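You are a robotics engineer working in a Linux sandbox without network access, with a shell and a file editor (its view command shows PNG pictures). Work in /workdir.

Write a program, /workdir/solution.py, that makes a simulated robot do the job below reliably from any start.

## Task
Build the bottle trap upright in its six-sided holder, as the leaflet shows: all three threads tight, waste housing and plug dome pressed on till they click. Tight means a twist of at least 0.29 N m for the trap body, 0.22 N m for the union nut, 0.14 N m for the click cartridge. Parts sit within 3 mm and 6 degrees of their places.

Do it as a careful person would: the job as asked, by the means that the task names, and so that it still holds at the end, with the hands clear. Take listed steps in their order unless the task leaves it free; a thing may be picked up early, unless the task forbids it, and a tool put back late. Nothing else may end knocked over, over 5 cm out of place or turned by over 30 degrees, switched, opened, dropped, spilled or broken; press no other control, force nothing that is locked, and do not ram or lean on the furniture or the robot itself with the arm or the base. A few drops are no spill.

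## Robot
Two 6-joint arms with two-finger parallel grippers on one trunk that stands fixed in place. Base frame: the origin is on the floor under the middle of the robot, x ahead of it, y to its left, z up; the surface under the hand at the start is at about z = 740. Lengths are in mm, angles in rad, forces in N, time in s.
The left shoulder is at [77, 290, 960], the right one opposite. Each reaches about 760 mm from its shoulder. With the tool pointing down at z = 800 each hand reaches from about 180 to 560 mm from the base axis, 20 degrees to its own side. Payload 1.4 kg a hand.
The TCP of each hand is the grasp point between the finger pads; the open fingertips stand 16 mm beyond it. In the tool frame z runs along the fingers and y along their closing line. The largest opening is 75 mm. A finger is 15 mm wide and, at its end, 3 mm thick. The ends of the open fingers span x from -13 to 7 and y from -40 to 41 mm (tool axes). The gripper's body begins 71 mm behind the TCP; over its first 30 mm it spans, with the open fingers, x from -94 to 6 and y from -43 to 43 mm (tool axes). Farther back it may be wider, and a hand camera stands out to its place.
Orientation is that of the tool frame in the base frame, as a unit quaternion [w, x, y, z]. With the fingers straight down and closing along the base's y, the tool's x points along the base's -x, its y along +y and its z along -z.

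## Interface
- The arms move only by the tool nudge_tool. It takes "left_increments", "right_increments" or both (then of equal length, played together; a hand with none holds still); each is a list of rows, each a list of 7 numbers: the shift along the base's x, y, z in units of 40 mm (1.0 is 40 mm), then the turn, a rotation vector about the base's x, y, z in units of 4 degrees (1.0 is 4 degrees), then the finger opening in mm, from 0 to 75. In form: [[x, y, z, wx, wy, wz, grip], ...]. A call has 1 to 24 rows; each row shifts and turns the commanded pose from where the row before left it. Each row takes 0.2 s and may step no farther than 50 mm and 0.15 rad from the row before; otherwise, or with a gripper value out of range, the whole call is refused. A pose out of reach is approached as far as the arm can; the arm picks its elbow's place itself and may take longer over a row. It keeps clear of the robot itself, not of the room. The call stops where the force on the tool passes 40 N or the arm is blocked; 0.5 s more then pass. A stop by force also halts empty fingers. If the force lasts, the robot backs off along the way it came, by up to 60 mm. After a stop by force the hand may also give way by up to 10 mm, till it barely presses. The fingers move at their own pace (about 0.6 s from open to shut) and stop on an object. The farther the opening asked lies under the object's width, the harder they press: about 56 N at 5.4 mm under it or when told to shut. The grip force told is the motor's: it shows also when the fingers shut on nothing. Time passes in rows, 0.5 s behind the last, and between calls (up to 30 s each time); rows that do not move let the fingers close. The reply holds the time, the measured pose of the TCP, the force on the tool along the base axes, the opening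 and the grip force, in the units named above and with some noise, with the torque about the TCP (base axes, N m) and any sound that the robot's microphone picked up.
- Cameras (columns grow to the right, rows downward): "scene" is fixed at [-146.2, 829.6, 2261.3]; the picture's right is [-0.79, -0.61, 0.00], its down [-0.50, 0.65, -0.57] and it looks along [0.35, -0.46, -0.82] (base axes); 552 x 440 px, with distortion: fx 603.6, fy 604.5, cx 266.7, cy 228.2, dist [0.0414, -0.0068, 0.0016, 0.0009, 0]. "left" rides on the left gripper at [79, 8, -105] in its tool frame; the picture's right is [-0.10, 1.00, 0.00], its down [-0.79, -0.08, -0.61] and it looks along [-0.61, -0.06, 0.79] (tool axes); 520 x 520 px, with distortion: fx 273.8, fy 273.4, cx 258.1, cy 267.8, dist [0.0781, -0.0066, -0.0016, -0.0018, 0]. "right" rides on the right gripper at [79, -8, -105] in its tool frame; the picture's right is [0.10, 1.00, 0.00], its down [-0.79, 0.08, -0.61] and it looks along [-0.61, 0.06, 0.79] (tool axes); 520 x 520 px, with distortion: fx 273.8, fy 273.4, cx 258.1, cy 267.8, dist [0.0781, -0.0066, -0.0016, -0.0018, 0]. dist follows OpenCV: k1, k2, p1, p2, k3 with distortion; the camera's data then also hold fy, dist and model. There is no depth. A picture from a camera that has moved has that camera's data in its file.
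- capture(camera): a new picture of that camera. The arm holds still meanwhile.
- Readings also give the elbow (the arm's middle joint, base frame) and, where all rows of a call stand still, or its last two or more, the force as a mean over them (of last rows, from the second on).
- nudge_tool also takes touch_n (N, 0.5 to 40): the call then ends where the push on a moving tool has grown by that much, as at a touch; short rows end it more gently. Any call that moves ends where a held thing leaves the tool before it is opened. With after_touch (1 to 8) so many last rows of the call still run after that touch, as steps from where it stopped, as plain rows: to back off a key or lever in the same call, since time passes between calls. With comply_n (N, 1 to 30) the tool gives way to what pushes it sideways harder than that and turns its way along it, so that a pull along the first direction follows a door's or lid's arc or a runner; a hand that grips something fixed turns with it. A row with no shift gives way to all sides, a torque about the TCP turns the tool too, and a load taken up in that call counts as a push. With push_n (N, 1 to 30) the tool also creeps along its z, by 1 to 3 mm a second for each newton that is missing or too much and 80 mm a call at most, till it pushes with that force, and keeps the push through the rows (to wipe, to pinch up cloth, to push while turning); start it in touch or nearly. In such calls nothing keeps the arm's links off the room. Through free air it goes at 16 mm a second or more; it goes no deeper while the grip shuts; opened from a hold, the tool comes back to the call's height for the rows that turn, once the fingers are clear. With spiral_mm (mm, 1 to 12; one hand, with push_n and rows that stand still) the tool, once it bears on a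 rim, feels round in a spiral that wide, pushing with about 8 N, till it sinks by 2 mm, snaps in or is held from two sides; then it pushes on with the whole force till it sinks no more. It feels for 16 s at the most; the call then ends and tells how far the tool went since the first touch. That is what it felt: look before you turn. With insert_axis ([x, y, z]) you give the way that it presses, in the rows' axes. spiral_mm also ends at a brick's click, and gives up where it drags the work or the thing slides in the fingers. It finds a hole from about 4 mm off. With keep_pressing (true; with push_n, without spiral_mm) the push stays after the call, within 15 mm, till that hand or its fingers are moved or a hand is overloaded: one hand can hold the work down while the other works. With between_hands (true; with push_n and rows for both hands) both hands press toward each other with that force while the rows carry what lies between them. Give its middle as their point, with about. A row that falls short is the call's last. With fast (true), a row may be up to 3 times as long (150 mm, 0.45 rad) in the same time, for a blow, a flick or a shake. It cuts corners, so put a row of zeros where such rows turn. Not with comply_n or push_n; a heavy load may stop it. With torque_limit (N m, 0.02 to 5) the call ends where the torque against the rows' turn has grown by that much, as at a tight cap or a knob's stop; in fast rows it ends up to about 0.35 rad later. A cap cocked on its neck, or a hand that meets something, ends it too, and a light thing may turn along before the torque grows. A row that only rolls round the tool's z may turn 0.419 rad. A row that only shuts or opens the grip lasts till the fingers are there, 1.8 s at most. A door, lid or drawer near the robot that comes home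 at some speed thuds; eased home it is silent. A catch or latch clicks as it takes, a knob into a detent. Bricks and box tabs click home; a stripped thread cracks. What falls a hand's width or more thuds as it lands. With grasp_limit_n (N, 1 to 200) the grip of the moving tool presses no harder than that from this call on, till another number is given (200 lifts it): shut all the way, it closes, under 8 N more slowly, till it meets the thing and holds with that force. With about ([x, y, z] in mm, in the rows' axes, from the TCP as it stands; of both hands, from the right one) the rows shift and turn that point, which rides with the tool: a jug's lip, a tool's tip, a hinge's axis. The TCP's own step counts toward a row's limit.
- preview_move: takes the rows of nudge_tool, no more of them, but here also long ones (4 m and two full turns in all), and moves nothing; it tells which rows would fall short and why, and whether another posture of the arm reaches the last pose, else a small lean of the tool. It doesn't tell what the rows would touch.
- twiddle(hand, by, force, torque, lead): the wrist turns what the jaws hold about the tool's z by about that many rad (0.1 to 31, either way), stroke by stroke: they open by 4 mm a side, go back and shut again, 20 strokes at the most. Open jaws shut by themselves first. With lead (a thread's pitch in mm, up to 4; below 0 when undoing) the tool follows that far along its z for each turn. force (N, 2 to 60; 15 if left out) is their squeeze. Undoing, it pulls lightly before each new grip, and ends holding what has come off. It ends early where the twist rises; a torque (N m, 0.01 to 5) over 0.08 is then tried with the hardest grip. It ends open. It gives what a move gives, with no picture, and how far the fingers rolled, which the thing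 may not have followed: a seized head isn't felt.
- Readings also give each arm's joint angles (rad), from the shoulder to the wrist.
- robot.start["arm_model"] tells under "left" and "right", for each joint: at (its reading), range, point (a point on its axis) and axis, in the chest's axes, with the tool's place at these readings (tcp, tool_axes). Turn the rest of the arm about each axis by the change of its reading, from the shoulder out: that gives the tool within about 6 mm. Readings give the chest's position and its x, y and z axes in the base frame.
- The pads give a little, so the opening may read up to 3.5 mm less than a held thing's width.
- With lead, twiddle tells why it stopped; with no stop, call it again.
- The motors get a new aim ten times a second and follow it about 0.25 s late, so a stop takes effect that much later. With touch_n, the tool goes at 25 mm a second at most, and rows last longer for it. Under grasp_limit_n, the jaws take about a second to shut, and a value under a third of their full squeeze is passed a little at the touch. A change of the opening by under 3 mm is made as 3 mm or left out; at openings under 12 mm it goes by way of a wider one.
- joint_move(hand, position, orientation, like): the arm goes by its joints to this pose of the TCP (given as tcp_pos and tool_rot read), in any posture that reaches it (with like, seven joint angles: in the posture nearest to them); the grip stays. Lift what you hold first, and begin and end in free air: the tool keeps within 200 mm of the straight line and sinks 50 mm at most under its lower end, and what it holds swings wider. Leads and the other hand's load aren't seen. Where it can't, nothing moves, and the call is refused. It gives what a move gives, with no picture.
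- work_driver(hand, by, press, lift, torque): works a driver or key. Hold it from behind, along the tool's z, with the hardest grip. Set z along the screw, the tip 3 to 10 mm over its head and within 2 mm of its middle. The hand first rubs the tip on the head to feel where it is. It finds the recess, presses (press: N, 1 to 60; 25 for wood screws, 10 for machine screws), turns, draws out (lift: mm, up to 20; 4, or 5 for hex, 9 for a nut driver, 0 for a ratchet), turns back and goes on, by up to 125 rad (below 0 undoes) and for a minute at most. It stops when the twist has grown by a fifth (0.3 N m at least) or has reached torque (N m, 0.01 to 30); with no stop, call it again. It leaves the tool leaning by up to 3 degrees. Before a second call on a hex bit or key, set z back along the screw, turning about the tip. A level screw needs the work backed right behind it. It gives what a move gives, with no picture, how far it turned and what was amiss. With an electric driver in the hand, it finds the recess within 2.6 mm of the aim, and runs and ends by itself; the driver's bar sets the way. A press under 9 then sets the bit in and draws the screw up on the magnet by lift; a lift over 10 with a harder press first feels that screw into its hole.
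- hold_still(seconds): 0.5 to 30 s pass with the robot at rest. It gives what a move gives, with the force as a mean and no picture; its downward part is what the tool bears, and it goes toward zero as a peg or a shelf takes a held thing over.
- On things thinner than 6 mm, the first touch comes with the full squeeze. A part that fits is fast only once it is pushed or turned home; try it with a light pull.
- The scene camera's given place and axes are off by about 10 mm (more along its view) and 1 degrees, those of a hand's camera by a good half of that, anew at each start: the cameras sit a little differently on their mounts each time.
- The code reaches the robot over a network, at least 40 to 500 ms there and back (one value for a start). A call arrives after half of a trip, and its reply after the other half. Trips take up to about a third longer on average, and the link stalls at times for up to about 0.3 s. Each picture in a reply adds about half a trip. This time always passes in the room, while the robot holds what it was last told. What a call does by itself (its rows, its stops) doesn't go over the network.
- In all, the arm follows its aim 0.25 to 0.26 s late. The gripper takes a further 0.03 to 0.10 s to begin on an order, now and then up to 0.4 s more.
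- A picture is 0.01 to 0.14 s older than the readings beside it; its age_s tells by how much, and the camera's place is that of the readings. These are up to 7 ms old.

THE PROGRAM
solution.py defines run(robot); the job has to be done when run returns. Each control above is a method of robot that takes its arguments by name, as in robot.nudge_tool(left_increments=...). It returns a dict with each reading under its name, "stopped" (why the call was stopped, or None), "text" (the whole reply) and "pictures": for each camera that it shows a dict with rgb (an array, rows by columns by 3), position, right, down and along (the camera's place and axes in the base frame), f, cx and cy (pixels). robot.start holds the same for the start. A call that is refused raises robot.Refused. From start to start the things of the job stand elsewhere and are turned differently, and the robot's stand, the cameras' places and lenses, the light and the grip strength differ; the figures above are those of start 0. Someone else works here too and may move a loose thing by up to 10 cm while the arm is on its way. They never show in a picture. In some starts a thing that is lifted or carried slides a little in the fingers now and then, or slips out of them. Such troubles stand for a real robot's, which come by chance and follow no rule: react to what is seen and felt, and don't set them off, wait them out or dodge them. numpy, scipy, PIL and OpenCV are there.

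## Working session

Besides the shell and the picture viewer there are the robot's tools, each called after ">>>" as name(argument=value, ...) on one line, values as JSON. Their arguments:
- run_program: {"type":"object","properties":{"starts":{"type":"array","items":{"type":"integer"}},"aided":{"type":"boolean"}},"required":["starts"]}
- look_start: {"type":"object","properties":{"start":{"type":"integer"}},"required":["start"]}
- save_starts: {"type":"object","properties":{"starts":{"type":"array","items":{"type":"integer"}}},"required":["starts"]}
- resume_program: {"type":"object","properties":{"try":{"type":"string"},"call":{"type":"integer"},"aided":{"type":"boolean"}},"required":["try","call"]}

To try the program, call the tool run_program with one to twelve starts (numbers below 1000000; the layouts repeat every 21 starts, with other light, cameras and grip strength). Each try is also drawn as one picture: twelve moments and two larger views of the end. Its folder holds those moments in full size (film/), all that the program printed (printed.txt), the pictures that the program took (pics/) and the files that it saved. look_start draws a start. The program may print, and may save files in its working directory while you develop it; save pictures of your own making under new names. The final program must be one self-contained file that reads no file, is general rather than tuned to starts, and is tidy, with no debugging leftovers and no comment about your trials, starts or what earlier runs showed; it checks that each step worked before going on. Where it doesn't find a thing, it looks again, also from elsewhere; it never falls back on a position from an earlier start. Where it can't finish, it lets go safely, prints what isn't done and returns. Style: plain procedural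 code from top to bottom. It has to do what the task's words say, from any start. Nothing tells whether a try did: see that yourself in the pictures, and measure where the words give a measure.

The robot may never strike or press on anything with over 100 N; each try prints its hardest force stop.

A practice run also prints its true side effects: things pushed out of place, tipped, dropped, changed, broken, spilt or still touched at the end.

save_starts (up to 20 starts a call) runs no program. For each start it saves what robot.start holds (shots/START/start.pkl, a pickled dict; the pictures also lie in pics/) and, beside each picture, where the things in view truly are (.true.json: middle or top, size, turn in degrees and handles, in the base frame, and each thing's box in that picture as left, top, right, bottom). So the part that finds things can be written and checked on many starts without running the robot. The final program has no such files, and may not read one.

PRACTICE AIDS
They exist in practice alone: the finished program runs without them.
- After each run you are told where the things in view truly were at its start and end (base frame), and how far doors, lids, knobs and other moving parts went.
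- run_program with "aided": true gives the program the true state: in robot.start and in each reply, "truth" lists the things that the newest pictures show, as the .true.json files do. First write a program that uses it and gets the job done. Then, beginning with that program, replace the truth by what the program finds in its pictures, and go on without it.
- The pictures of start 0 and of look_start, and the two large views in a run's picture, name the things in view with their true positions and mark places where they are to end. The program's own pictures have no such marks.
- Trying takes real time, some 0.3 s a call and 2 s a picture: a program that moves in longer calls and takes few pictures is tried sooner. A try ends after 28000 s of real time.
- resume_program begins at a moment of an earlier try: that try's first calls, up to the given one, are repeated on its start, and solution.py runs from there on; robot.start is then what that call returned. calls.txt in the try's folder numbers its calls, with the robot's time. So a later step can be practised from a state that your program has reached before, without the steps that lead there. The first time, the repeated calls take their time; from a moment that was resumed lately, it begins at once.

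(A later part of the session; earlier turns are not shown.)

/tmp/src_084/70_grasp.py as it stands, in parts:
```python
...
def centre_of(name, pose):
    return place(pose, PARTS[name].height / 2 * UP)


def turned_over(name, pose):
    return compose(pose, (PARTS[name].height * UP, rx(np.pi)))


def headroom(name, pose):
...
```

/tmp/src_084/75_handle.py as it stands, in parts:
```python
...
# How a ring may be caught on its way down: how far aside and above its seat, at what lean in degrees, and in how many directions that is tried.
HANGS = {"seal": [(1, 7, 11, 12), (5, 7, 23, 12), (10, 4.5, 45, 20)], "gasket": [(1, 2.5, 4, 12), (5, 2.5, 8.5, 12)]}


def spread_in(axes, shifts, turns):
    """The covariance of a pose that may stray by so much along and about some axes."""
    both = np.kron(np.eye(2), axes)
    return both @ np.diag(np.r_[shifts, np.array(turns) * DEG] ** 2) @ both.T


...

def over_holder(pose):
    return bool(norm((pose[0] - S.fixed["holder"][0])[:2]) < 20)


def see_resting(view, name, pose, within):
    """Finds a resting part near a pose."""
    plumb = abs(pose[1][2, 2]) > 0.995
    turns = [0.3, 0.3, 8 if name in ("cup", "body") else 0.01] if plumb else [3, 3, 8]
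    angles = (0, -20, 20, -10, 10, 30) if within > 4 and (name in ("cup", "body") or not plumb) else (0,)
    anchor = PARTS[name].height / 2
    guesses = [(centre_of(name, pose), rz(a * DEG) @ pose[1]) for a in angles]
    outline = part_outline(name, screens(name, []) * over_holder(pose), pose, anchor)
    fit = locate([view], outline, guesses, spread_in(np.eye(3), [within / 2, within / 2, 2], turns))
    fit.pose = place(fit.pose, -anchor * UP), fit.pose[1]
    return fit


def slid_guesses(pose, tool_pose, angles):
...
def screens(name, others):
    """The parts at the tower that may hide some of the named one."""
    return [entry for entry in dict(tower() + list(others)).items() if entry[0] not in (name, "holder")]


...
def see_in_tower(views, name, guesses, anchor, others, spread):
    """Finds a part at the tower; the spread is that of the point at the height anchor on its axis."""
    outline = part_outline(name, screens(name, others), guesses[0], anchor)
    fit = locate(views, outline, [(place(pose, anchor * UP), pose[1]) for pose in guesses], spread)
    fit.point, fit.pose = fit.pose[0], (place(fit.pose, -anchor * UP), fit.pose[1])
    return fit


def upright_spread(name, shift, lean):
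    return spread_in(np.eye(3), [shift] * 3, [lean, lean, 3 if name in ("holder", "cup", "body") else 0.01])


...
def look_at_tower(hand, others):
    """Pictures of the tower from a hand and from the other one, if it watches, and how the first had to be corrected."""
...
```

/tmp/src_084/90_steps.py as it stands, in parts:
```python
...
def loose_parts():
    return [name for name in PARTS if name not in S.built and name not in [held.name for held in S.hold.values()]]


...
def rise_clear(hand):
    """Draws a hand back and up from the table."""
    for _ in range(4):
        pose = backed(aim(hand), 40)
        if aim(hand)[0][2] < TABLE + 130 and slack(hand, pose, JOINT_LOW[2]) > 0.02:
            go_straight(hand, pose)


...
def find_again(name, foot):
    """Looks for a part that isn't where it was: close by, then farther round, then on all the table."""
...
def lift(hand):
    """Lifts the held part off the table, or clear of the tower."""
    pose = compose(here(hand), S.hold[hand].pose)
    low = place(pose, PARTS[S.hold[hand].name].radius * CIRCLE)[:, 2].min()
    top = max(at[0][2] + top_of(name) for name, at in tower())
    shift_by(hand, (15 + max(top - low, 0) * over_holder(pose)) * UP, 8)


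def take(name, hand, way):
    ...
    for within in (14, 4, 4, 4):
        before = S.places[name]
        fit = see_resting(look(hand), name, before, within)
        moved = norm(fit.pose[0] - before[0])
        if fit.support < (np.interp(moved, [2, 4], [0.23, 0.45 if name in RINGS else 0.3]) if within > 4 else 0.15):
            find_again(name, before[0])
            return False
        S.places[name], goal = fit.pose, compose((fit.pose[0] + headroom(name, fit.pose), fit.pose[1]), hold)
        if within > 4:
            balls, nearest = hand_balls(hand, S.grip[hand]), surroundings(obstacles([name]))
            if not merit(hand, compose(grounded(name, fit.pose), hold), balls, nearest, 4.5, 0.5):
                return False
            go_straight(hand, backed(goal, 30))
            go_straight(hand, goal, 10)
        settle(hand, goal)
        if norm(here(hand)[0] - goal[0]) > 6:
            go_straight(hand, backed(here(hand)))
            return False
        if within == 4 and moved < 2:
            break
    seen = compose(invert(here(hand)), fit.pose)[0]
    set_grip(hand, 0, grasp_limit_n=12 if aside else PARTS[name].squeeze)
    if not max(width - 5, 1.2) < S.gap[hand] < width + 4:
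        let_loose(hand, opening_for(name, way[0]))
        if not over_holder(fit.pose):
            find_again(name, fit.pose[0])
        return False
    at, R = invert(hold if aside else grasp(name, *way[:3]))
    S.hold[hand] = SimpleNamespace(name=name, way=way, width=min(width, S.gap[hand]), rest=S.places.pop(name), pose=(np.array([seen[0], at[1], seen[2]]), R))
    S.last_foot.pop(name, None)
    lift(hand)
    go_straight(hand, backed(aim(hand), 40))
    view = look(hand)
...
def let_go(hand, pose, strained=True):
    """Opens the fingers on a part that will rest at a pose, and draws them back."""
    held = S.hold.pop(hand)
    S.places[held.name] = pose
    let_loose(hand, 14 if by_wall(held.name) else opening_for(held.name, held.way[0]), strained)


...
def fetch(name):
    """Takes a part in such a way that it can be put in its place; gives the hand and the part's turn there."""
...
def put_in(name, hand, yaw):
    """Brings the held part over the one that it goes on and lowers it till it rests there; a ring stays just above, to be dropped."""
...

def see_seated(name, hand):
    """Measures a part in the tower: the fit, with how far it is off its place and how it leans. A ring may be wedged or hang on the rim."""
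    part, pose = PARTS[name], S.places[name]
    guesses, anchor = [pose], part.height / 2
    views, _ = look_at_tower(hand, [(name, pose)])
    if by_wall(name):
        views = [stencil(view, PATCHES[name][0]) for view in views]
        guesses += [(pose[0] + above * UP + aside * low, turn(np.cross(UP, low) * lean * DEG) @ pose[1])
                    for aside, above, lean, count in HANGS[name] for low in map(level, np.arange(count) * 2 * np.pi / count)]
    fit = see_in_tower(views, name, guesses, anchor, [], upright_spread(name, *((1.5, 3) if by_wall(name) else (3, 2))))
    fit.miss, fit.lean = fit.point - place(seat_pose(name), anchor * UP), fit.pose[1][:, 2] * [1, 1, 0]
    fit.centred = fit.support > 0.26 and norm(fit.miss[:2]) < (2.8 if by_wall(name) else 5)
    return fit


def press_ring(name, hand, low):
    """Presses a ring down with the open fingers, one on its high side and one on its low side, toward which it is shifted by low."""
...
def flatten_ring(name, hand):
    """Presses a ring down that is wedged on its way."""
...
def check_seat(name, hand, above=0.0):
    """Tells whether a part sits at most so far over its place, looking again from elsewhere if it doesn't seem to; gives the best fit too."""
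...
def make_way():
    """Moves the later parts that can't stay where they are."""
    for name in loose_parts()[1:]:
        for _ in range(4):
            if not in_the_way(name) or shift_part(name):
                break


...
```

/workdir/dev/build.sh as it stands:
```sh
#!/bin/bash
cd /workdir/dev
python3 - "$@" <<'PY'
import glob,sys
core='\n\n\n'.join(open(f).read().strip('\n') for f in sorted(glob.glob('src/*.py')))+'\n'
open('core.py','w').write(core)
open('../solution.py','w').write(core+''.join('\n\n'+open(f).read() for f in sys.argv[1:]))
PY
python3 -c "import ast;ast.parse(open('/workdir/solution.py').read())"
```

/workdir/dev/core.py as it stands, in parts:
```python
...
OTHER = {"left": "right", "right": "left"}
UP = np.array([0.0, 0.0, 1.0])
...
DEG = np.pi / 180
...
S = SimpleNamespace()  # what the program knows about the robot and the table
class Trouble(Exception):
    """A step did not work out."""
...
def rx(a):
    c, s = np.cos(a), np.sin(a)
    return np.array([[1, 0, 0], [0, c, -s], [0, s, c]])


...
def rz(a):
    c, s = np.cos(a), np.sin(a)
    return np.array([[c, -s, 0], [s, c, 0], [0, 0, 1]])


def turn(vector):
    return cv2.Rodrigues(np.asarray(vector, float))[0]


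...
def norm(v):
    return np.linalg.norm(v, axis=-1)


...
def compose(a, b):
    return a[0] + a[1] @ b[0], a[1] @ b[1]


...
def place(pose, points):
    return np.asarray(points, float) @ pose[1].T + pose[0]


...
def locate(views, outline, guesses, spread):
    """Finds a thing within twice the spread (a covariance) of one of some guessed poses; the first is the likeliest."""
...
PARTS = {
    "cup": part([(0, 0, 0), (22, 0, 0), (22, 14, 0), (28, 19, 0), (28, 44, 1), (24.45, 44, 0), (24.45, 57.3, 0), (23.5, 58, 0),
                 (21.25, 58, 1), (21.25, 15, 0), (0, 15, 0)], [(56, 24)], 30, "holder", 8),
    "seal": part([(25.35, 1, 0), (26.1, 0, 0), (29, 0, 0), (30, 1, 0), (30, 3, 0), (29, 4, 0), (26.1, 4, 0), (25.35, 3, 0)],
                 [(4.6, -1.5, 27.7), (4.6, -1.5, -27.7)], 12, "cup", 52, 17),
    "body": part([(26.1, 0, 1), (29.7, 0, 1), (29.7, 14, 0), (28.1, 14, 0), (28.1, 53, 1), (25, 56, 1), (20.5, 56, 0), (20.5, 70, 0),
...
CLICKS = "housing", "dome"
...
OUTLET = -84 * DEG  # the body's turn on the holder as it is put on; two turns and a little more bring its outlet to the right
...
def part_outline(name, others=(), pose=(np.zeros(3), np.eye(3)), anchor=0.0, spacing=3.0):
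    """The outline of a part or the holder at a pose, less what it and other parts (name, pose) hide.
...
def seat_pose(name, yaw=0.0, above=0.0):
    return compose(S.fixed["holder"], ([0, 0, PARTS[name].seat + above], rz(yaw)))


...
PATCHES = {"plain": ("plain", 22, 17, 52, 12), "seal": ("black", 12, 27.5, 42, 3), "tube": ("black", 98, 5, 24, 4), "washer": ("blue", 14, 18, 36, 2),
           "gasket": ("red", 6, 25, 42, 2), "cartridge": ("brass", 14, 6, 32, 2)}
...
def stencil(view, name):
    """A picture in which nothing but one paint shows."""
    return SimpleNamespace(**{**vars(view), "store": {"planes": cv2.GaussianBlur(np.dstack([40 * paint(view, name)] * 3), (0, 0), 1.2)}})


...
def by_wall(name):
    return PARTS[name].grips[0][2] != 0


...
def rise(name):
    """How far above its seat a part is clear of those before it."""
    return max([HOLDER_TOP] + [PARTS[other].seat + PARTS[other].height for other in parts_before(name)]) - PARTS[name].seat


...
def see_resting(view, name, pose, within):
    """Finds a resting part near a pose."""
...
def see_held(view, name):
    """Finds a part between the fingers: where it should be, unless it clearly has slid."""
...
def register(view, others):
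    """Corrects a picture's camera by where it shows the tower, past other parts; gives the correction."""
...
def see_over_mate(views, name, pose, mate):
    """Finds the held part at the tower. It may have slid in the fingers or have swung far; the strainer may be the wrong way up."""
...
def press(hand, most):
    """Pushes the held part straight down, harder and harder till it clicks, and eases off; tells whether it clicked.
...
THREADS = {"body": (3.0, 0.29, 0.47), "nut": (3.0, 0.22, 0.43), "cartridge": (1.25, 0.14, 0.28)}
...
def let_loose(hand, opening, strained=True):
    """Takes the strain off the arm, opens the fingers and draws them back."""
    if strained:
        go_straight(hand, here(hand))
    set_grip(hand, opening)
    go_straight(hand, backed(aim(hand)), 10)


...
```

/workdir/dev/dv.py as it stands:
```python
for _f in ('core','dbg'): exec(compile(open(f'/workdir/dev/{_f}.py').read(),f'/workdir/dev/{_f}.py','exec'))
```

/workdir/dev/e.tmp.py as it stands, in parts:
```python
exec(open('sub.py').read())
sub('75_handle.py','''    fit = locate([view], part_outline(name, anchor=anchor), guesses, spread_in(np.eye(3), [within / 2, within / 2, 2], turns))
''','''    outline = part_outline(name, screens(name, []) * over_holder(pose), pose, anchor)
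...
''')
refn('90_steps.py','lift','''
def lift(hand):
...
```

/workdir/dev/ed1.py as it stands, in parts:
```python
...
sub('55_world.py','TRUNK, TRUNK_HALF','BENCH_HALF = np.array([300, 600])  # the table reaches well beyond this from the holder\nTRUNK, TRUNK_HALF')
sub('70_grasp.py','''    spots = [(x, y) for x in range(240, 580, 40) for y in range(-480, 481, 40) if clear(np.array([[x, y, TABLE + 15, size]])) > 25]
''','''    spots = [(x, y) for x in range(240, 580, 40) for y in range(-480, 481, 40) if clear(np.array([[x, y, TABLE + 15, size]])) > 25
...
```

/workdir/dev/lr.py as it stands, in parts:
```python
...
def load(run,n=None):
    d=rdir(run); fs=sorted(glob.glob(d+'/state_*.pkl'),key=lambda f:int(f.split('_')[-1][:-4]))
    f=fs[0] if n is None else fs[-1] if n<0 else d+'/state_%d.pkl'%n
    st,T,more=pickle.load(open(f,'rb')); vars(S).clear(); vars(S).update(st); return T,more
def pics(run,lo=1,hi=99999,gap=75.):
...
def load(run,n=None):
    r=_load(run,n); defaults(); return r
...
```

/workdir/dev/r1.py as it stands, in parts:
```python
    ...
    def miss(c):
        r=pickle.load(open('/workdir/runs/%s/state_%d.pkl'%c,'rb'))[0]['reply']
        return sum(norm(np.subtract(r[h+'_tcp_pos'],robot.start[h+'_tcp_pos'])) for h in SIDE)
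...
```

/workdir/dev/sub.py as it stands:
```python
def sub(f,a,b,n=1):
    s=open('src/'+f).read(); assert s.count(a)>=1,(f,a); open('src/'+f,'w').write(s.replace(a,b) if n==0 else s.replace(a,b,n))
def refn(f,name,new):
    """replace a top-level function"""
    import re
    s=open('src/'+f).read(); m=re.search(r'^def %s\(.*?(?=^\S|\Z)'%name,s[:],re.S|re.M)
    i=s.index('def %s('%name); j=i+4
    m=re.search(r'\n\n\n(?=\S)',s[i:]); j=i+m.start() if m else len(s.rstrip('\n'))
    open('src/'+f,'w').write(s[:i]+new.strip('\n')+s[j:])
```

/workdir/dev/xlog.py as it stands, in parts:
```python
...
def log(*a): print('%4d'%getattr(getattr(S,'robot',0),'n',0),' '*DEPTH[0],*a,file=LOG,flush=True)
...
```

View /workdir/dev/a.png

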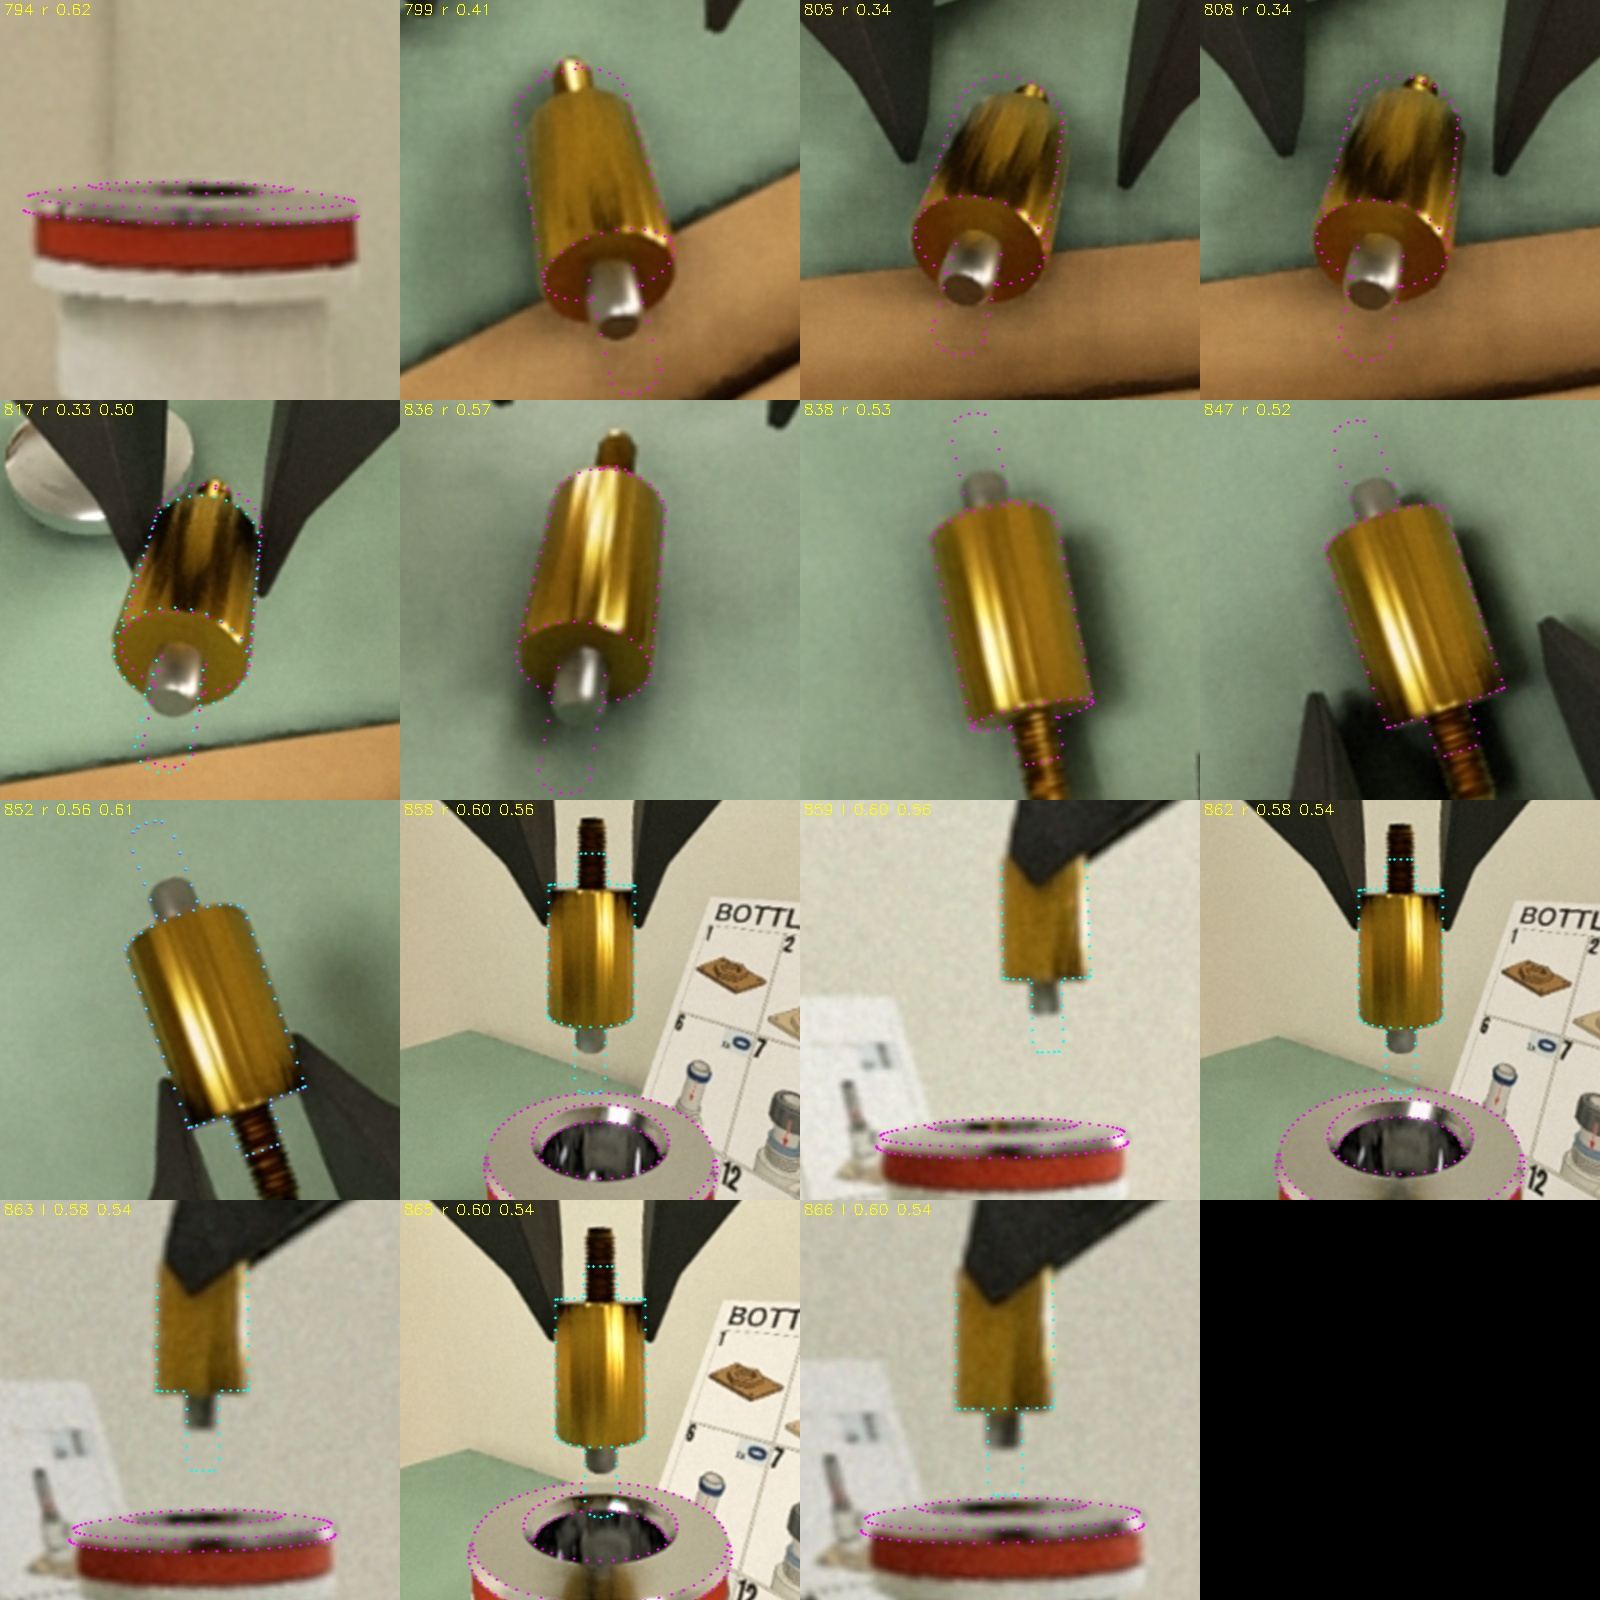

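```bash
cd /workdir/dev; sed -n '/^def fit_pose/,$p' src/40_see.py; cat t57.py; cat t59.py
```

```text
def fit_pose(views, outline, pose, spread, reaches=(6, 4, 3, 2, 1.5), colour=None, centre=None, farther=0.0):
    """Moves a thing's pose till its outline lies on the pictures' edges.

    spread tells how far the pose may stray from centre (the first pose if left out): three shifts and
    three turns in the base axes, or their covariance. The fit's support is the share of the outline found.
    """
    centre = pose if centre is None else centre
    spread = np.asarray(spread, float)
    prior = np.eye(6 + len(views)) / 25
    prior[:6, :6] = np.diag(spread ** -2.0) if spread.ndim == 1 else np.linalg.inv(spread)
    sights, farther = sight_lines(views, pose[0]), farther + np.zeros(len(views))
    for reach in reaches:
        terms = [edge_terms(view, outline, (pose[0] + by * sight, pose[1]), reach, colour) for view, sight, by in zip(views, sights, farther)]
        misses, weights, J = (np.concatenate(t) for t in zip(*terms))
        J = np.hstack([J, np.vstack([np.outer(t[2][:, :3] @ sight, own) for t, sight, own in zip(terms, sights, np.eye(len(views)))])])
        strayed = np.r_[pose[0] - centre[0], turn_vector(pose[1] @ centre[1].T), farther]
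        step = 0 * strayed
        for scale in (reach, reach / 2, reach / 3, reach / 4):
            trust = weights / (1 + ((misses - J @ step) / scale) ** 2) ** 2 / max(reach / 2, 1.0) ** 2
            information = J.T @ (J * trust[:, None])
            step = np.linalg.solve(information + prior, J.T @ (trust * misses) - prior @ strayed)
        pose, farther = (pose[0] + step[:3], turn(step[3:6]) @ pose[1]), farther + step[6:]
    hits = np.sqrt(weights) * np.exp(-0.5 * ((misses - J @ step) / 0.6) ** 2)
    by_view = np.split(hits, np.cumsum([len(t[0]) for t in terms])[:-1])
    return SimpleNamespace(pose=pose, farther=farther, information=information[:6, :6], count=len(hits), support=hits.sum() / max(len(hits), 1),
                           least=min((part.mean() for part in by_view if len(part) > 10), default=0),
                           strayed=(strayed + step) @ prior @ (strayed + step))


def edge_maps(view, blur):
    """How clear an edge there is at each pixel, for eight directions, stacked into one image; clutter counts against it."""
    if blur not in view.store:
        gx, gy = (cv2.Sobel(planes(view), cv2.CV_32F, k, 1 - k, scale=1 / 8) for k in (1, 0))
        xx, xy, yy = (gx * gx).sum(2), (gx * gy).sum(2), (gy * gy).sum(2)
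        angle = np.arctan2(2 * xy, xx - yy) / 2
        slope = np.sqrt(np.hypot(2 * xy, xx - yy))
        grid = np.dstack(np.meshgrid(*(np.arange(n, dtype=np.float32) for n in slope.shape[::-1])))
        across = np.dstack([np.cos(angle), np.sin(angle)])
        crest = slope >= np.maximum(sample(slope, grid + across), sample(slope, grid - across))
        clear = crest * np.sqrt(np.clip((slope - 1.5) / 7, 0, 1))
        maps = [clear * np.cos(angle - k * np.pi / 8) ** 12 for k in range(8)]
        maps = [np.minimum(2.5 * blur * cv2.GaussianBlur(m, (0, 0), blur), 1) for m in np.float32(maps)]
        view.store[blur] = np.uint8(np.vstack([120 * (m + 1 - 0.7 * cv2.blur(m, (21, 21))) + 0.5 for m in maps]))
    return view.store[blur]


def scan(view, outline, pose, shifts, blur=1.0):
    """For each shift of a thing, how much of its outline then lies on edges: the sum, and how many points show."""
    points, _, normals, between = trace(view, outline, pose)
    if not len(points):
        return np.zeros(len(shifts)), np.zeros(len(shifts))
    uv = lens_pixels(view.lens, np.float32((points - view.pose[0]) @ view.pose[1]) + np.float32(shifts @ view.pose[1])[:, None])
    seen = in_sight(view, uv, between)
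    uv[..., 1] += view.hidden.shape[0] * (np.round(np.arctan2(normals[:, 1], normals[:, 0]) * 8 / np.pi) % 8)
    return (sample(edge_maps(view, blur), uv) * seen).sum(1) / 120 - seen.sum(1), seen.sum(1)


def peaks(scores, places, apart, count):
    """The indices of the best scores whose places lie apart."""
    scores, found = np.array(scores, float), []
    while len(found) < count and scores.max() > -np.inf:
        found.append(scores.argmax())
        scores[norm(places - places[found[-1]]) < apart] = -np.inf
    return found


def freeze(outline, pose, views):
    """An outline that stays as the cameras see it at this pose."""
    eyes = np.array([place(invert(pose), view.pose[0]) for view in views])
    shown = [outline(eye) for eye in eyes]
    return lambda eye: shown[norm(eyes - eye).argmin()]


def locate(views, outline, guesses, spread):
    """Finds a thing within twice the spread (a covariance) of one of some guessed poses; the first is the likeliest."""
    sizes, axes = np.linalg.eigh(spread[:3, :3])
    pixel = min(norm(guesses[0][0] - view.pose[0]) / view.lens["f"] for view in views)
    for blur in (1.0, 1.5, 2.2, 3.2):
        step = 1.4 * blur * pixel
        counts = (2 * np.sqrt(sizes) / step).astype(int)
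        if np.prod(2 * counts + 1) < min(5000, 15000 / len(guesses)):
            break
    shifts = np.stack(np.meshgrid(*(np.arange(-n, n + 1) * step for n in counts)), -1).reshape(-1, 3) @ axes.T
    penalty = 0.01 * (shifts @ np.linalg.inv(spread[:3, :3]) * shifts).sum(1)
    finds = []
    for guess in guesses:
        frozen = freeze(outline, guess, views)
        total, count = np.sum([scan(view, frozen, guess, shifts - np.outer(shifts @ sight, sight), blur)
                               for view, sight in zip(views, sight_lines(views, guess[0]))], 0)
        scores = total / max(count.max(), 1) - penalty
        finds += [(scores[k], guess, frozen, shifts[k], max(count.max(), 1)) for k in peaks(scores, shifts, 2.5 * step, 3)]
    fits = []
    for _, guess, frozen, shift, count in sorted(finds, key=lambda find: -find[0])[:min(2 + len(guesses), 8)]:
        fit = fit_pose(views, frozen, (guess[0] + shift, guess[1]), spread, (2 + 2 * blur, 3, 2, 1.5), centre=guess)
        fits.append((fit.support * min(fit.count / count + 0.2, 1) - 0.01 * fit.strayed + 0.02 * (guess is guesses[0]), fit, guess))
    _, fit, guess = max(fits, key=lambda fit: fit[0])
    return fit_pose(views, outline, fit.pose, spread, (2, 1.5), centre=guess, farther=fit.farther)
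exec(open('lr.py').read())
import sys
# t57.py RUN state name k,k k,k ... : see_seated offline
run,st,name=sys.argv[1],int(sys.argv[2]),sys.argv[3]; ims=[]
for ks in sys.argv[4:]:
    ks=list(map(int,ks.split(','))); T,_=load(run,st); grip=dict(S.gap)
    V=[v for v in pics(run,min(ks),max(ks),14.) if v.k in ks]; it=iter(V); S.gap=grip
    look=lambda h: next(it); S.watcher=OTHER[V[0].hand] if len(V)>1 else None; hide_hand=lambda *a: None
    t=time.process_time(); f=see_seated(name,V[0].hand)
    print(ks,'%.2f'%f.support,f.miss.round(1),(f.lean[:2]/DEG).round(1),'tilt %.0f'%(np.arccos(f.pose[1][2,2])/DEG),'%.1fs'%(time.process_time()-t)); ims+=show_fit(V,name,f.pose)
while len(ims)%5: ims.append(0*ims[0])
cv2.imwrite('a.png',np.vstack([np.hstack(ims[k:k+5]) for k in range(0,len(ims),5)])[...,::-1])
import re,glob,numpy as np,collections
good=collections.defaultdict(list); bad=collections.defaultdict(list)
for run in sorted(sum([glob.glob(f'/workdir/runs/{r}_start*') for r in ('055','068','071','075','077')],[])):
    L=open(run+'/log.txt').read().split('\n')
    for i,l in enumerate(L):
        w=l.split()
        if len(w)>4 and w[1]=='resting' and w[3]=='14':
            s=float(w[4].split('/')[0]); mv=np.linalg.norm(np.array(re.search(r'\[([^\]]*)\]',l).group(1).split(),float))
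            end=[x for x in L[i:i+40] if ' taken ' in x or 'TROUBLE' in x]
            (good if end and 'taken True' in end[0] else bad)[w[2]].append((s,round(mv),'F' if 'FIND' in L[i+1] else ''))
for n in good: print(n,len(good[n]),'low good',[g[:2] for g in sorted(good[n])[:4]],'bad',' '.join('%.2f/%d%s'%b for b in sorted(bad[n])))
```

```bash
cd /workdir/dev; export OMP_NUM_THREADS=1; cat > t62.py <<'EOF'
exec(open('lr.py').read())
import re
def flip(p): return compose(p,(68*UP,rx(np.pi)))
name='cartridge'
for d in sorted(glob.glob('/workdir/runs/085_start*')):
    run=d.split('/')[-1]; L=[l.split() for l in open(d+'/log.txt')]
    b=[int(w[0]) for w in L if w[1:4]==['=====','build_in','cartridge']]
    if not b: continue
    out=run
    k=[int(w[0]) for w in L if w[1:3]==['resting','cartridge'] and int(w[0])>b[0]][0]
    load(run,b[0]); v=pics(run,k,k,40.)[0]; p=S.places[name]
    out+=' first %.2f/%.2f'%tuple(see_resting(v,name,q,14).support for q in (p,flip(p)))
    k=[int(w[0]) for w in L if w[1:4]==['=====','put_in','cartridge']][0]
    load(run,k); hand=list(S.hold)[0]; v=pics(run,k,k,20.4)[0]; hp=S.hold[hand].pose; r=[]
    for q in (hp,flip(hp)):
        S.hold[hand].pose=q; r.append(see_held(v,name).support)
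    out+=' held %.2f/%.2f'%tuple(r)
    k0=[int(w[0]) for w in L if w[1:4]==['resting','cartridge','14'] and int(w[0])<k][-1]
    v=pics(run,k0,k0,40.)[0]; p=S.hold[hand].rest
    out+=' last first %.2f/%.2f'%tuple(see_resting(v,name,q,14).support for q in (p,flip(p)))
    k1=[int(w[0]) for w in L if w[1:3]==['see','cartridge'] and int(w[0])>k][0]
    V=pics(run,k1-1,k1,20.4); pose=compose(V[0].tool,hp)
    for v in V: register(v,[(name,pose)])
    pose=compose(V[0].tool,hp)
    out+=' tower %.2f/%.2f'%tuple(see_over_mate(V,name,q,('strainer',S.places['strainer'])).support for q in (pose,flip(pose)))
    print(out,flush=True)
EOF
python3 t62.py
```

```text
085_start143 first 0.67/0.56 held 0.77/0.59 last first 0.59/0.47 tower 0.56/0.51
085_start144 first 0.65/0.62 held 0.64/0.57 last first 0.53/0.46 tower 0.65/0.49
085_start145 first 0.55/0.47 held 0.72/0.61 last first 0.66/0.54 tower 0.65/0.52
085_start146 first 0.68/0.63 held 0.57/0.49 last first 0.70/0.63 tower 0.54/0.47
085_start148 first 0.65/0.65 held 0.63/0.60 last first 0.59/0.52 tower 0.52/0.44
085_start149 first 0.53/0.43 held 0.63/0.55 last first 0.74/0.62 tower 0.58/0.52
085_start150 first 0.65/0.58 held 0.69/0.59 last first 0.65/0.57 tower 0.53/0.50
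085_start151 first 0.80/0.66 held 0.68/0.61 last first 0.75/0.63 tower 0.67/0.55
085_start152 first 0.69/0.55 held 0.66/0.57 last first 0.63/0.53 tower 0.56/0.49
085_start153 first 0.63/0.51 held 0.69/0.55 last first 0.77/0.60 tower 0.48/0.45
085_start154 first 0.39/0.70 held 0.57/0.67 last first 0.54/0.67 tower 0.51/0.53
```

```bash
cd /workdir/dev; export OMP_NUM_THREADS=1; cat > e.py <<'EOF'
exec(open('sub.py').read())
refn('70_grasp.py','turned_over','''def turned_over(name, pose):
    """A part's pose with its ends swapped and its bulk where it was."""
    return compose(pose, ((68 if name == "cartridge" else PARTS[name].height) * UP, rx(np.pi)))
''')
refn('75_handle.py','see_resting','''def see_resting(view, name, pose, within):
    """Finds a resting part near a pose; the cartridge may point the other way."""
    plumb = abs(pose[1][2, 2]) > 0.995
    turns = [0.3, 0.3, 8 if name in ("cup", "body") else 0.01] if plumb else [3, 3, 8]
    angles = (0, -20, 20, -10, 10, 30) if within > 4 and (name in ("cup", "body") or not plumb) else (0,)
    anchor, spread = PARTS[name].height / 2, spread_in(np.eye(3), [within / 2, within / 2, 2], turns)
    outline = part_outline(name, screens(name, []) * over_holder(pose), pose, anchor)
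    fits = [locate([view], outline, [(centre_of(name, at), rz(a * DEG) @ at[1]) for a in angles], spread)
            for at in [pose] + [turned_over(name, pose)] * (name == "cartridge")]
    fit = max(fits, key=lambda fit: fit.support + 0.04 * (fit is fits[0]))
    fit.pose = place(fit.pose, -anchor * UP), fit.pose[1]
    return fit
''')
sub('90_steps.py','''        if within > 4:
            balls, nearest''','''        if fit.pose[1][:, 2] @ before[1][:, 2] < 0:
            rise_clear(hand)
            return False
        if within > 4:
            balls, nearest''')
EOF
python3 e.py; ./build.sh xlog.py; cat > t63.py <<'EOF'
exec(open('lr.py').read())
import re,sys,collections
R=collections.defaultdict(list)
hide_hand=lambda *a: None
for d in sorted(glob.glob('/workdir/runs/085_start*'))[int(sys.argv[1])::2]:
    run=d.split('/')[-1]; L=[l.split() for l in open(d+'/log.txt')]
    for name in ('body','tube','washer','nut','housing','strainer','cartridge','dome'):
        b=[int(w[0]) for w in L if w[1:4]==['=====','build_in',name]]
        if not b: continue
        k=[int(w[0]) for w in L if w[1:2]==['SEAT'] and int(w[0])<=b[0]][-1]
        load(run,b[0]); V=pics(run,k-1,k,60.); it=iter(V); look=lambda h: next(it); S.watcher=OTHER[V[0].hand] if len(V)>1 else None
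        S.places[name]=seat_pose(name,OUTLET,PARTS[name].let_go*(name in THREADS)); S.built.append(name)
        f=see_seated(name,V[0].hand); R[name].append('%.2f%s'%(f.support,'c' if f.centred else ''))
for n in R: print(n,*R[n])
EOF
python3 t63.py 0 > /tmp/a0 & python3 t63.py 1; wait; cat /tmp/a0; grep -h "press\|click" ../runs/085_start14[34]/log.txt | cut -c1-170 | head; grep -h -A1 "lowered" ../runs/085_start143/log.txt | cut -c1-150 | tail -16
```

```text
body 0.19 0.21 0.19 0.22 0.22 0.18
tube 0.24 0.10 0.05 0.25 0.13 0.26c
washer 0.41c 0.37c 0.43c 0.46c 0.42c 0.42c
nut 0.23 0.32c 0.31 0.29c 0.27c 0.37
housing 0.07 0.10 0.02 0.08 0.11 0.24
strainer 0.39c 0.46c 0.45c 0.46c 0.48c 0.42c
cartridge 0.24 0.14 0.20 0.16 0.27c 0.20
dome 0.25 0.22 0.39 0.19 0.18
body 0.21 0.20 0.24 0.19 0.17 0.15
tube 0.03 0.28c 0.26 0.30c 0.18
washer 0.37c 0.43c 0.40c 0.39c 0.43c
nut 0.29c 0.31 0.31c 0.27c 0.29c
housing 0.05 0.25 0.26c 0.26 0.07
strainer 0.46c 0.37c 0.43c 0.45c 0.48c
cartridge 0.11 0.19 0.18 0.22 0.26
dome 0.15 0.26c 0.23 0.29c 0.25
 629   pressed True at [517.3   1.4 957.6] lag [ 2.2 -0.7  0.2] F [-1.5, 0.7, -2.5] T [0.0, -0.04, 0.03] gap 56.5
1015   pressed True at [515.7  -3.9 995.1] lag [ 1.8 -0.6  1.7] F [0.3, 0.6, 1.2] T [0.05, 0.11, 0.0] gap 56.6
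 759   pressed True at [ 514.9 -101.3  956.6] lag [0.3 1.5 0.9] F [-2.3, -2.1, -2.8] T [0.03, -0.03, -0.02] gap 55.8
1167   pressed True at [ 512.  -101.2  998. ] lag [ 1.  -0.7  1. ] F [4.0, 1.6, 1.2] T [-0.06, 0.04, -0.04] gap 56.4
 490   ===== check_seat nut right t660 cpu93
--
 615    lowered 16.5 of 17.0 at [519.2   0.8 957.8] lag [-2.3  1.7 -4.4] F [4.4, -1.8, 6.2] T [0.12, 0.19, -0.01] gap 56.6
 622    !! None heard: snap
--
 728    lowered 7.6 of 6.0 at [517.9  -2.2 978.3] lag [2.1 1.1 1.3] F [1.2, 1.2, 1.4] T [-0.02, 0.07, 0.02] gap 56.9
 731   ===== check_seat strainer right t962 cpu117
--
 760    lowered 10.3 of 14.0 at [361.8  43.8 757.5] lag [ 3.  -0.2 -3.2] F [-5.1, -4.7, 8.1] T [-0.01, 0.05, 0.04] gap 20.9
 764    resting cartridge 20 0.53/77 [-0.6  3.9 -1.7] [-0.5  0.3 -0.1] T[cartridge [359.0, 41.0] yaw 149.0 tilt 90 z [737.0, 764.0]]
--
 822    lowered 34.6 of 34.0 at [516.3   2.2 982. ] lag [ 0.7 -0.2 -1.7] F [0.4, -0.6, 3.1] T [0.13, 0.2, 0.02] gap 20.4
 825   ===== check_seat cartridge left t1070 cpu131
--
1002    lowered 6.9 of 9.0 at [517.3  -4.4 996.8] lag [-1.4 -3.8 -3.4] F [4.2, 2.9, 4.1] T [-0.06, 0.06, -0.03] gap 56.6
1008    !! None heard: snap
```

```bash
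cd /workdir/dev; cat > t64.py <<'EOF'
import glob,collections,numpy as np
R=collections.defaultdict(list)
for run in sorted(sum([glob.glob(f'/workdir/runs/{r}_start*') for r in ('055','068','071','075','077','085')],[])):
    for l in open(run+'/log.txt'):
        w=l.split()
        if w[1:2]==['SEAT']: R[w[2]].append((float(w[3]),run[-3:]+':'+w[0]))
for n in R:
    s=sorted(R[n]); print(n,len(s),'med %.2f'%np.median([a for a,_ in s]),' '.join('%.2f(%s)'%x for x in s[:7]))
EOF
python3 t64.py; cat xdrop.py
```

```text
cup 72 med 0.74 0.56(100:145) 0.59(132:287) 0.63(117:214) 0.63(t96:193) 0.63(t96:227) 0.64(121:243) 0.66(141:129)
seal 166 med 0.53 0.12(125:178) 0.12(125:181) 0.13(125:172) 0.13(125:175) 0.14(125:170) 0.18(t99:511) 0.18(t99:514)
body 132 med 0.66 0.43(132:522) 0.51(138:524) 0.53(111:360) 0.53(t47:328) 0.54(132:460) 0.54(137:256) 0.54(148:311)
tube 65 med 0.60 0.49(130:388) 0.50(t73:367) 0.52(132:647) 0.52(t46:324) 0.52(t72:396) 0.52(t98:378) 0.53(111:420)
washer 64 med 0.72 0.59(102:403) 0.61(100:437) 0.64(103:410) 0.64(110:477) 0.64(130:441) 0.65(129:538) 0.65(132:721)
nut 128 med 0.71 0.57(132:862) 0.57(t98:579) 0.61(110:640) 0.62(115:542) 0.62(130:616) 0.62(t73:565) 0.63(107:540)
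housing 63 med 0.63 0.49(132:976) 0.56(115:667) 0.56(148:622) 0.57(117:741) 0.57(149:655) 0.58(130:685) 0.58(t63:768)
gasket 124 med 0.57 0.46(t98:702) 0.48(130:722) 0.49(130:720) 0.49(152:647) 0.49(t63:814) 0.49(t98:700) 0.50(101:662)
strainer 69 med 0.64 0.41(109:861) 0.56(t98:758) 0.58(t55:767) 0.58(t72:748) 0.58(t73:735) 0.59(116:750) 0.59(t63:863)
cartridge 117 med 0.67 0.44(154:884) 0.49(101:1001) 0.52(t46:993) 0.52(t96:1034) 0.53(t73:941) 0.54(107:950) 0.54(115:874)
dome 58 med 0.55 0.43(141:1025) 0.45(116:1252) 0.46(103:1014) 0.46(130:1161) 0.46(137:1276) 0.47(115:1060) 0.47(128:1037)
ARMED=[None]; DROPPED=set(); RNG=[None]; PDROP=0.4
_put_in0,_send0=put_in,send
def put_in(name,hand,yaw):
    if RNG[0] is None: RNG[0]=np.random.default_rng(int(1000*sum(S.robot.start['left_tcp_pos'])))
    if name not in DROPPED:
        DROPPED.add(name); ARMED[0]=name if RNG[0].random()<PDROP else None
    return _put_in0(name,hand,yaw)
def send(hand,path,*a,**k):
    if ARMED[0] and hand in S.hold and len(path)>=4:
        ARMED[0]=None; n=int(RNG[0].integers(1,max(2,min(int(len(path)*0.7),16)))); rows=[]
        for i,pose in enumerate(path[:n+3]):
            b=S.command[hand]; rows.append([*((pose[0]-b[0])/40),*(turn_vector(pose[1]@b[1].T)/(4*DEG)),0. if i<=n else 75.]); S.command[hand]=pose
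        note(S.robot.nudge_tool(**{hand+'_increments':np.array(rows).tolist()}))
        S.lost_at,S.grip[hand]=here(hand)[0],75.0
        log('DROPPED',S.hold[hand].name,n,len(path),S.lost_at.round())
        raise Trouble(f"the {S.hold.pop(hand).name} was dropped")
    return _send0(hand,path,*a,**k)
```

```bash
cd /workdir/dev; export OMP_NUM_THREADS=1; cat > e.py <<'EOF'
exec(open('sub.py').read())
sub('75_handle.py','''HANGS = {"seal": [(1, 7, 11, 12), (5, 7, 23, 12), (10, 4.5, 45, 20)], "gasket": [(1, 2.5, 4, 12), (5, 2.5, 8.5, 12)]}
''','''HANGS = {"seal": [(1, 7, 11, 12), (5, 7, 23, 12), (10, 4.5, 45, 20)], "gasket": [(1, 2.5, 4, 12), (5, 2.5, 8.5, 12)]}
# How much of a part's outline has to show in the tower; more where the parts under it have much the same one.
SHOWN = {**dict.fromkeys(PARTS, 0.35), "seal": 0.26, "gasket": 0.26, "washer": 0.52, "nut": 0.45, "strainer": 0.52}
''')
sub('75_handle.py','''def over_holder(pose):
    return bool(norm((pose[0] - S.fixed["holder"][0])[:2]) < 20)''','''def over_holder(point):
    return bool(norm((point - S.fixed["holder"][0])[:2]) < 20)''')
sub('75_handle.py','over_holder(pose), pose','over_holder(pose[0]), pose')
sub('90_steps.py','over_holder(pose))','over_holder(pose[0]))')
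sub('90_steps.py','over_holder(fit.pose)','over_holder(fit.pose[0])')
refn('90_steps.py','see_seated','''def see_seated(name, hand):
    """Measures a part in the tower, where it may be caught on its way down: the fit, with how far it is off its place and how it leans."""
    part, pose = PARTS[name], S.places[name]
    guesses, anchor = [pose], part.height / 2
    views, _ = look_at_tower(hand, [(name, pose)])
    if by_wall(name):
        views = [stencil(view, PATCHES[name][0]) for view in views]
        guesses += [(pose[0] + above * UP + aside * low, turn(np.cross(UP, low) * lean * DEG) @ pose[1])
                    for aside, above, lean, count in HANGS[name] for low in map(level, np.arange(count) * 2 * np.pi / count)]
    else:
        guesses += [(pose[0] + above * UP, pose[1]) for above in np.arange(10, rise(name) + 5, 10)]
    fit = see_in_tower(views, name, guesses, anchor, [], upright_spread(name, *((1.5, 3) if by_wall(name) else (3, 2))))
    fit.miss, fit.lean = fit.point - place(seat_pose(name), anchor * UP), fit.pose[1][:, 2] * [1, 1, 0]
    fit.centred = fit.support > SHOWN[name] and norm(fit.miss[:2]) < (2.8 if by_wall(name) else 5)
    return fit
''')
refn('90_steps.py','build_in','''def set_in(name, hand, yaw, above):
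    """Leaves the held part so far above its seat, pressed home if it is to click; tells if it slipped out over the tower instead."""
    pose = seat_pose(name, yaw, above)
    try:
        put_in(name, hand, yaw)
        if name in CLICKS and not any(press(hand, most) for most in (28, 34)):
            raise Trouble(f"the {name} doesn't click")
    except Trouble:
        if hand in S.hold or not over_holder(S.lost_at):
            raise
        S.places[name] = pose
        let_loose(hand, 14 if by_wall(name) else 75, False)
        return True
    let_go(hand, pose, not by_wall(name))
    return False


def build_in(name):
    """Puts a part in its place, and checks that it sits there."""
    for lost in loose_parts():
        if lost not in S.places:
            find_again(lost, S.lost_at)
    make_way()
    hand, yaw = fetch(name)
    above = PARTS[name].let_go * (name in THREADS)
    slipped = set_in(name, hand, yaw, above)
    S.built.append(name)
    if by_wall(name):
        flatten_ring(name, hand)
    sits, fit = check_seat(name, hand, above + 2.5 * (name == "strainer"))  # the cartridge will draw the strainer down
    if not sits or slipped and name in CLICKS:
        S.built.remove(name)
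        S.places[name], S.lost_at = fit.pose, S.fixed["holder"][0]
        if fit.support < max(SHOWN[name], 0.35):
            del S.places[name]
        raise Trouble(f"the {name} doesn't sit in its place")
''')
EOF
python3 e.py; ./build.sh xlog.py; python3 undef.py | grep -v "unused local"; grep -n "over_holder" src/*.py xlog.py | cut -c1-140
cat > t65.py <<'EOF'
exec(open('lr.py').read())
import re,sys,collections
R=collections.defaultdict(list)
hide_hand=lambda *a: None
for d in sorted(glob.glob('/workdir/runs/085_start*'))[int(sys.argv[1])::2]:
    run=d.split('/')[-1]; L=[l.split() for l in open(d+'/log.txt')]
    for i,w in enumerate(L):
        if w[1:3]==['=====','check_seat'] and w[3] not in ('seal','gasket'):
            name=w[3]; s=[x for x in L[i:] if x[1:2]==['SEAT']][0]; k=int(s[0])
            load(run,int(w[0])); V=pics(run,int(w[0])+1,k,S.gap[w[4]]); it=iter(V); look=lambda h: next(it)
            t=time.process_time(); f=see_seated(name,V[0].hand); R[name].append('%.2f(%s)z%.0f%s'%(f.support,s[3],f.miss[2],'' if f.centred else '!!'))
for n in R: print(n,*R[n])
EOF
python3 t65.py 0 > /tmp/a0 & python3 t65.py 1; wait; cat /tmp/a0; python3 t63.py 0 > /tmp/a0 & python3 t63.py 1; wait; cat /tmp/a0
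```

```text
unused globals {'run'}
src/75_handle.py:33:def over_holder(point):
src/75_handle.py:43:    outline = part_outline(name, screens(name, []) * over_holder(pose[0]), pose, anchor)
src/90_steps.py:79:    shift_by(hand, (15 + max(top - low, 0) * over_holder(pose[0])) * UP, 8)
src/90_steps.py:116:        if not over_holder(fit.pose[0]):
src/90_steps.py:283:        if hand in S.hold or not over_holder(S.lost_at):
cup 0.66(0.66)z-1 0.74(0.75)z-1 0.72(0.72)z-1 0.73(0.73)z-1 0.72(0.72)z-1 0.74(0.74)z-1
body 0.72(0.72)z5 0.64(0.64)z-1 0.66(0.66)z5 0.62(0.62)z-0 0.72(0.72)z6 0.54(0.54)z-2 0.71(0.71)z5 0.67(0.67)z-1 0.72(0.72)z6 0.65(0.65)z-0 0.57(0.60)z5 0.62(0.62)z-1
tube 0.71(0.71)z-1 0.57(0.57)z-0 0.68(0.68)z-1 0.57(0.57)z-0 0.71(0.71)z-1 0.56(0.57)z-2
washer 0.72(0.72)z-0 0.70(0.70)z-0 0.74(0.73)z-0 0.68(0.68)z-0 0.71(0.71)z-0 0.77(0.76)z-0
nut 0.74(0.74)z6 0.74(0.74)z0 0.67(0.67)z6 0.72(0.71)z-1 0.75(0.75)z6 0.75(0.76)z-0 0.69(0.69)z6 0.72(0.72)z0 0.62(0.63)z6 0.71(0.71)z-1 0.69(0.70)z6 0.72(0.72)z-1
housing 0.61(0.61)z-0 0.73(0.73)z-0 0.56(0.56)z-1 0.66(0.66)z-0 0.65(0.65)z0 0.61(0.61)z-1
strainer 0.60(0.60)z0 0.65(0.65)z-0 0.60(0.60)z-0 0.64(0.64)z-0 0.65(0.65)z0 0.62(0.62)z-0
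cartridge 0.71(0.71)z4 0.73(0.74)z-1 0.67(0.67)z4 0.65(0.65)z-1 0.58(0.57)z3 0.61(0.55)z17 0.71(0.71)z4 0.67(0.67)z-1 0.72(0.72)z4 0.68(0.68)z-2 0.44(0.44)z-0
dome 0.54(0.54)z0 0.59(0.59)z0 0.52(0.52)z-0 0.56(0.56)z0 0.59(0.59)z0
cup 0.78(0.78)z-1 0.78(0.78)z-1 0.79(0.79)z-1 0.74(0.74)z-2 0.76(0.76)z-1 0.73(0.73)z-1
body 0.62(0.62)z5 0.62(0.62)z-1 0.77(0.76)z6 0.66(0.66)z-1 0.66(0.66)z5 0.62(0.62)z-1 0.77(0.77)z5 0.69(0.69)z-0 0.70(0.70)z5 0.55(0.55)z-1
tube 0.62(0.62)z-1 0.59(0.59)z-0 0.66(0.66)z-0 0.66(0.66)z0 0.60(0.60)z-1
washer 0.70(0.69)z-0 0.78(0.77)z-0 0.75(0.75)z-0 0.79(0.80)z-0 0.66(0.65)z-0
nut 0.71(0.71)z6 0.75(0.75)z0 0.70(0.69)z6 0.72(0.72)z-1 0.73(0.72)z5 0.68(0.68)z-0 0.77(0.76)z6 0.66(0.66)z-0 0.67(0.67)z6 0.75(0.75)z-1
housing 0.62(0.62)z-1 0.70(0.70)z-0 0.57(0.57)z-1 0.70(0.70)z-1 0.62(0.62)z-0
strainer 0.63(0.63)z-0 0.66(0.66)z0 0.60(0.60)z-0 0.66(0.66)z0 0.62(0.62)z3
cartridge 0.72(0.72)z4 0.58(0.58)z-1 0.72(0.73)z4 0.71(0.71)z-0 0.70(0.70)z4 0.73(0.73)z-1 0.67(0.67)z4 0.60(0.60)z-1 0.58(0.58)z4 0.67(0.67)z-1
dome 0.58(0.58)z-0 0.59(0.59)z0 0.49(0.49)z-0 0.49(0.49)z0 0.59(0.59)z0
body 0.18 0.21 0.19 0.22 0.22 0.18
tube 0.23 0.24 0.05 0.24 0.13 0.31
washer 0.39 0.37 0.45 0.46 0.43 0.44
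nut 0.33 0.30 0.31 0.29 0.34 0.36
housing 0.08 0.10 0.13 0.13 0.17 0.35
strainer 0.39 0.46 0.45 0.46 0.48 0.42
cartridge 0.24 0.14 0.25 0.16 0.30 0.32
dome 0.25 0.22 0.35c 0.19 0.18
body 0.21 0.20 0.27 0.19 0.17 0.15
tube 0.03 0.29 0.42c 0.42c 0.21
washer 0.43 0.43 0.40 0.38 0.43
nut 0.33 0.31 0.28 0.31 0.28
housing 0.11 0.28 0.33 0.28 0.22
strainer 0.46 0.37 0.43 0.45 0.48
cartridge 0.11 0.20 0.25 0.33 0.26
dome 0.15 0.26 0.36c 0.29 0.27
```

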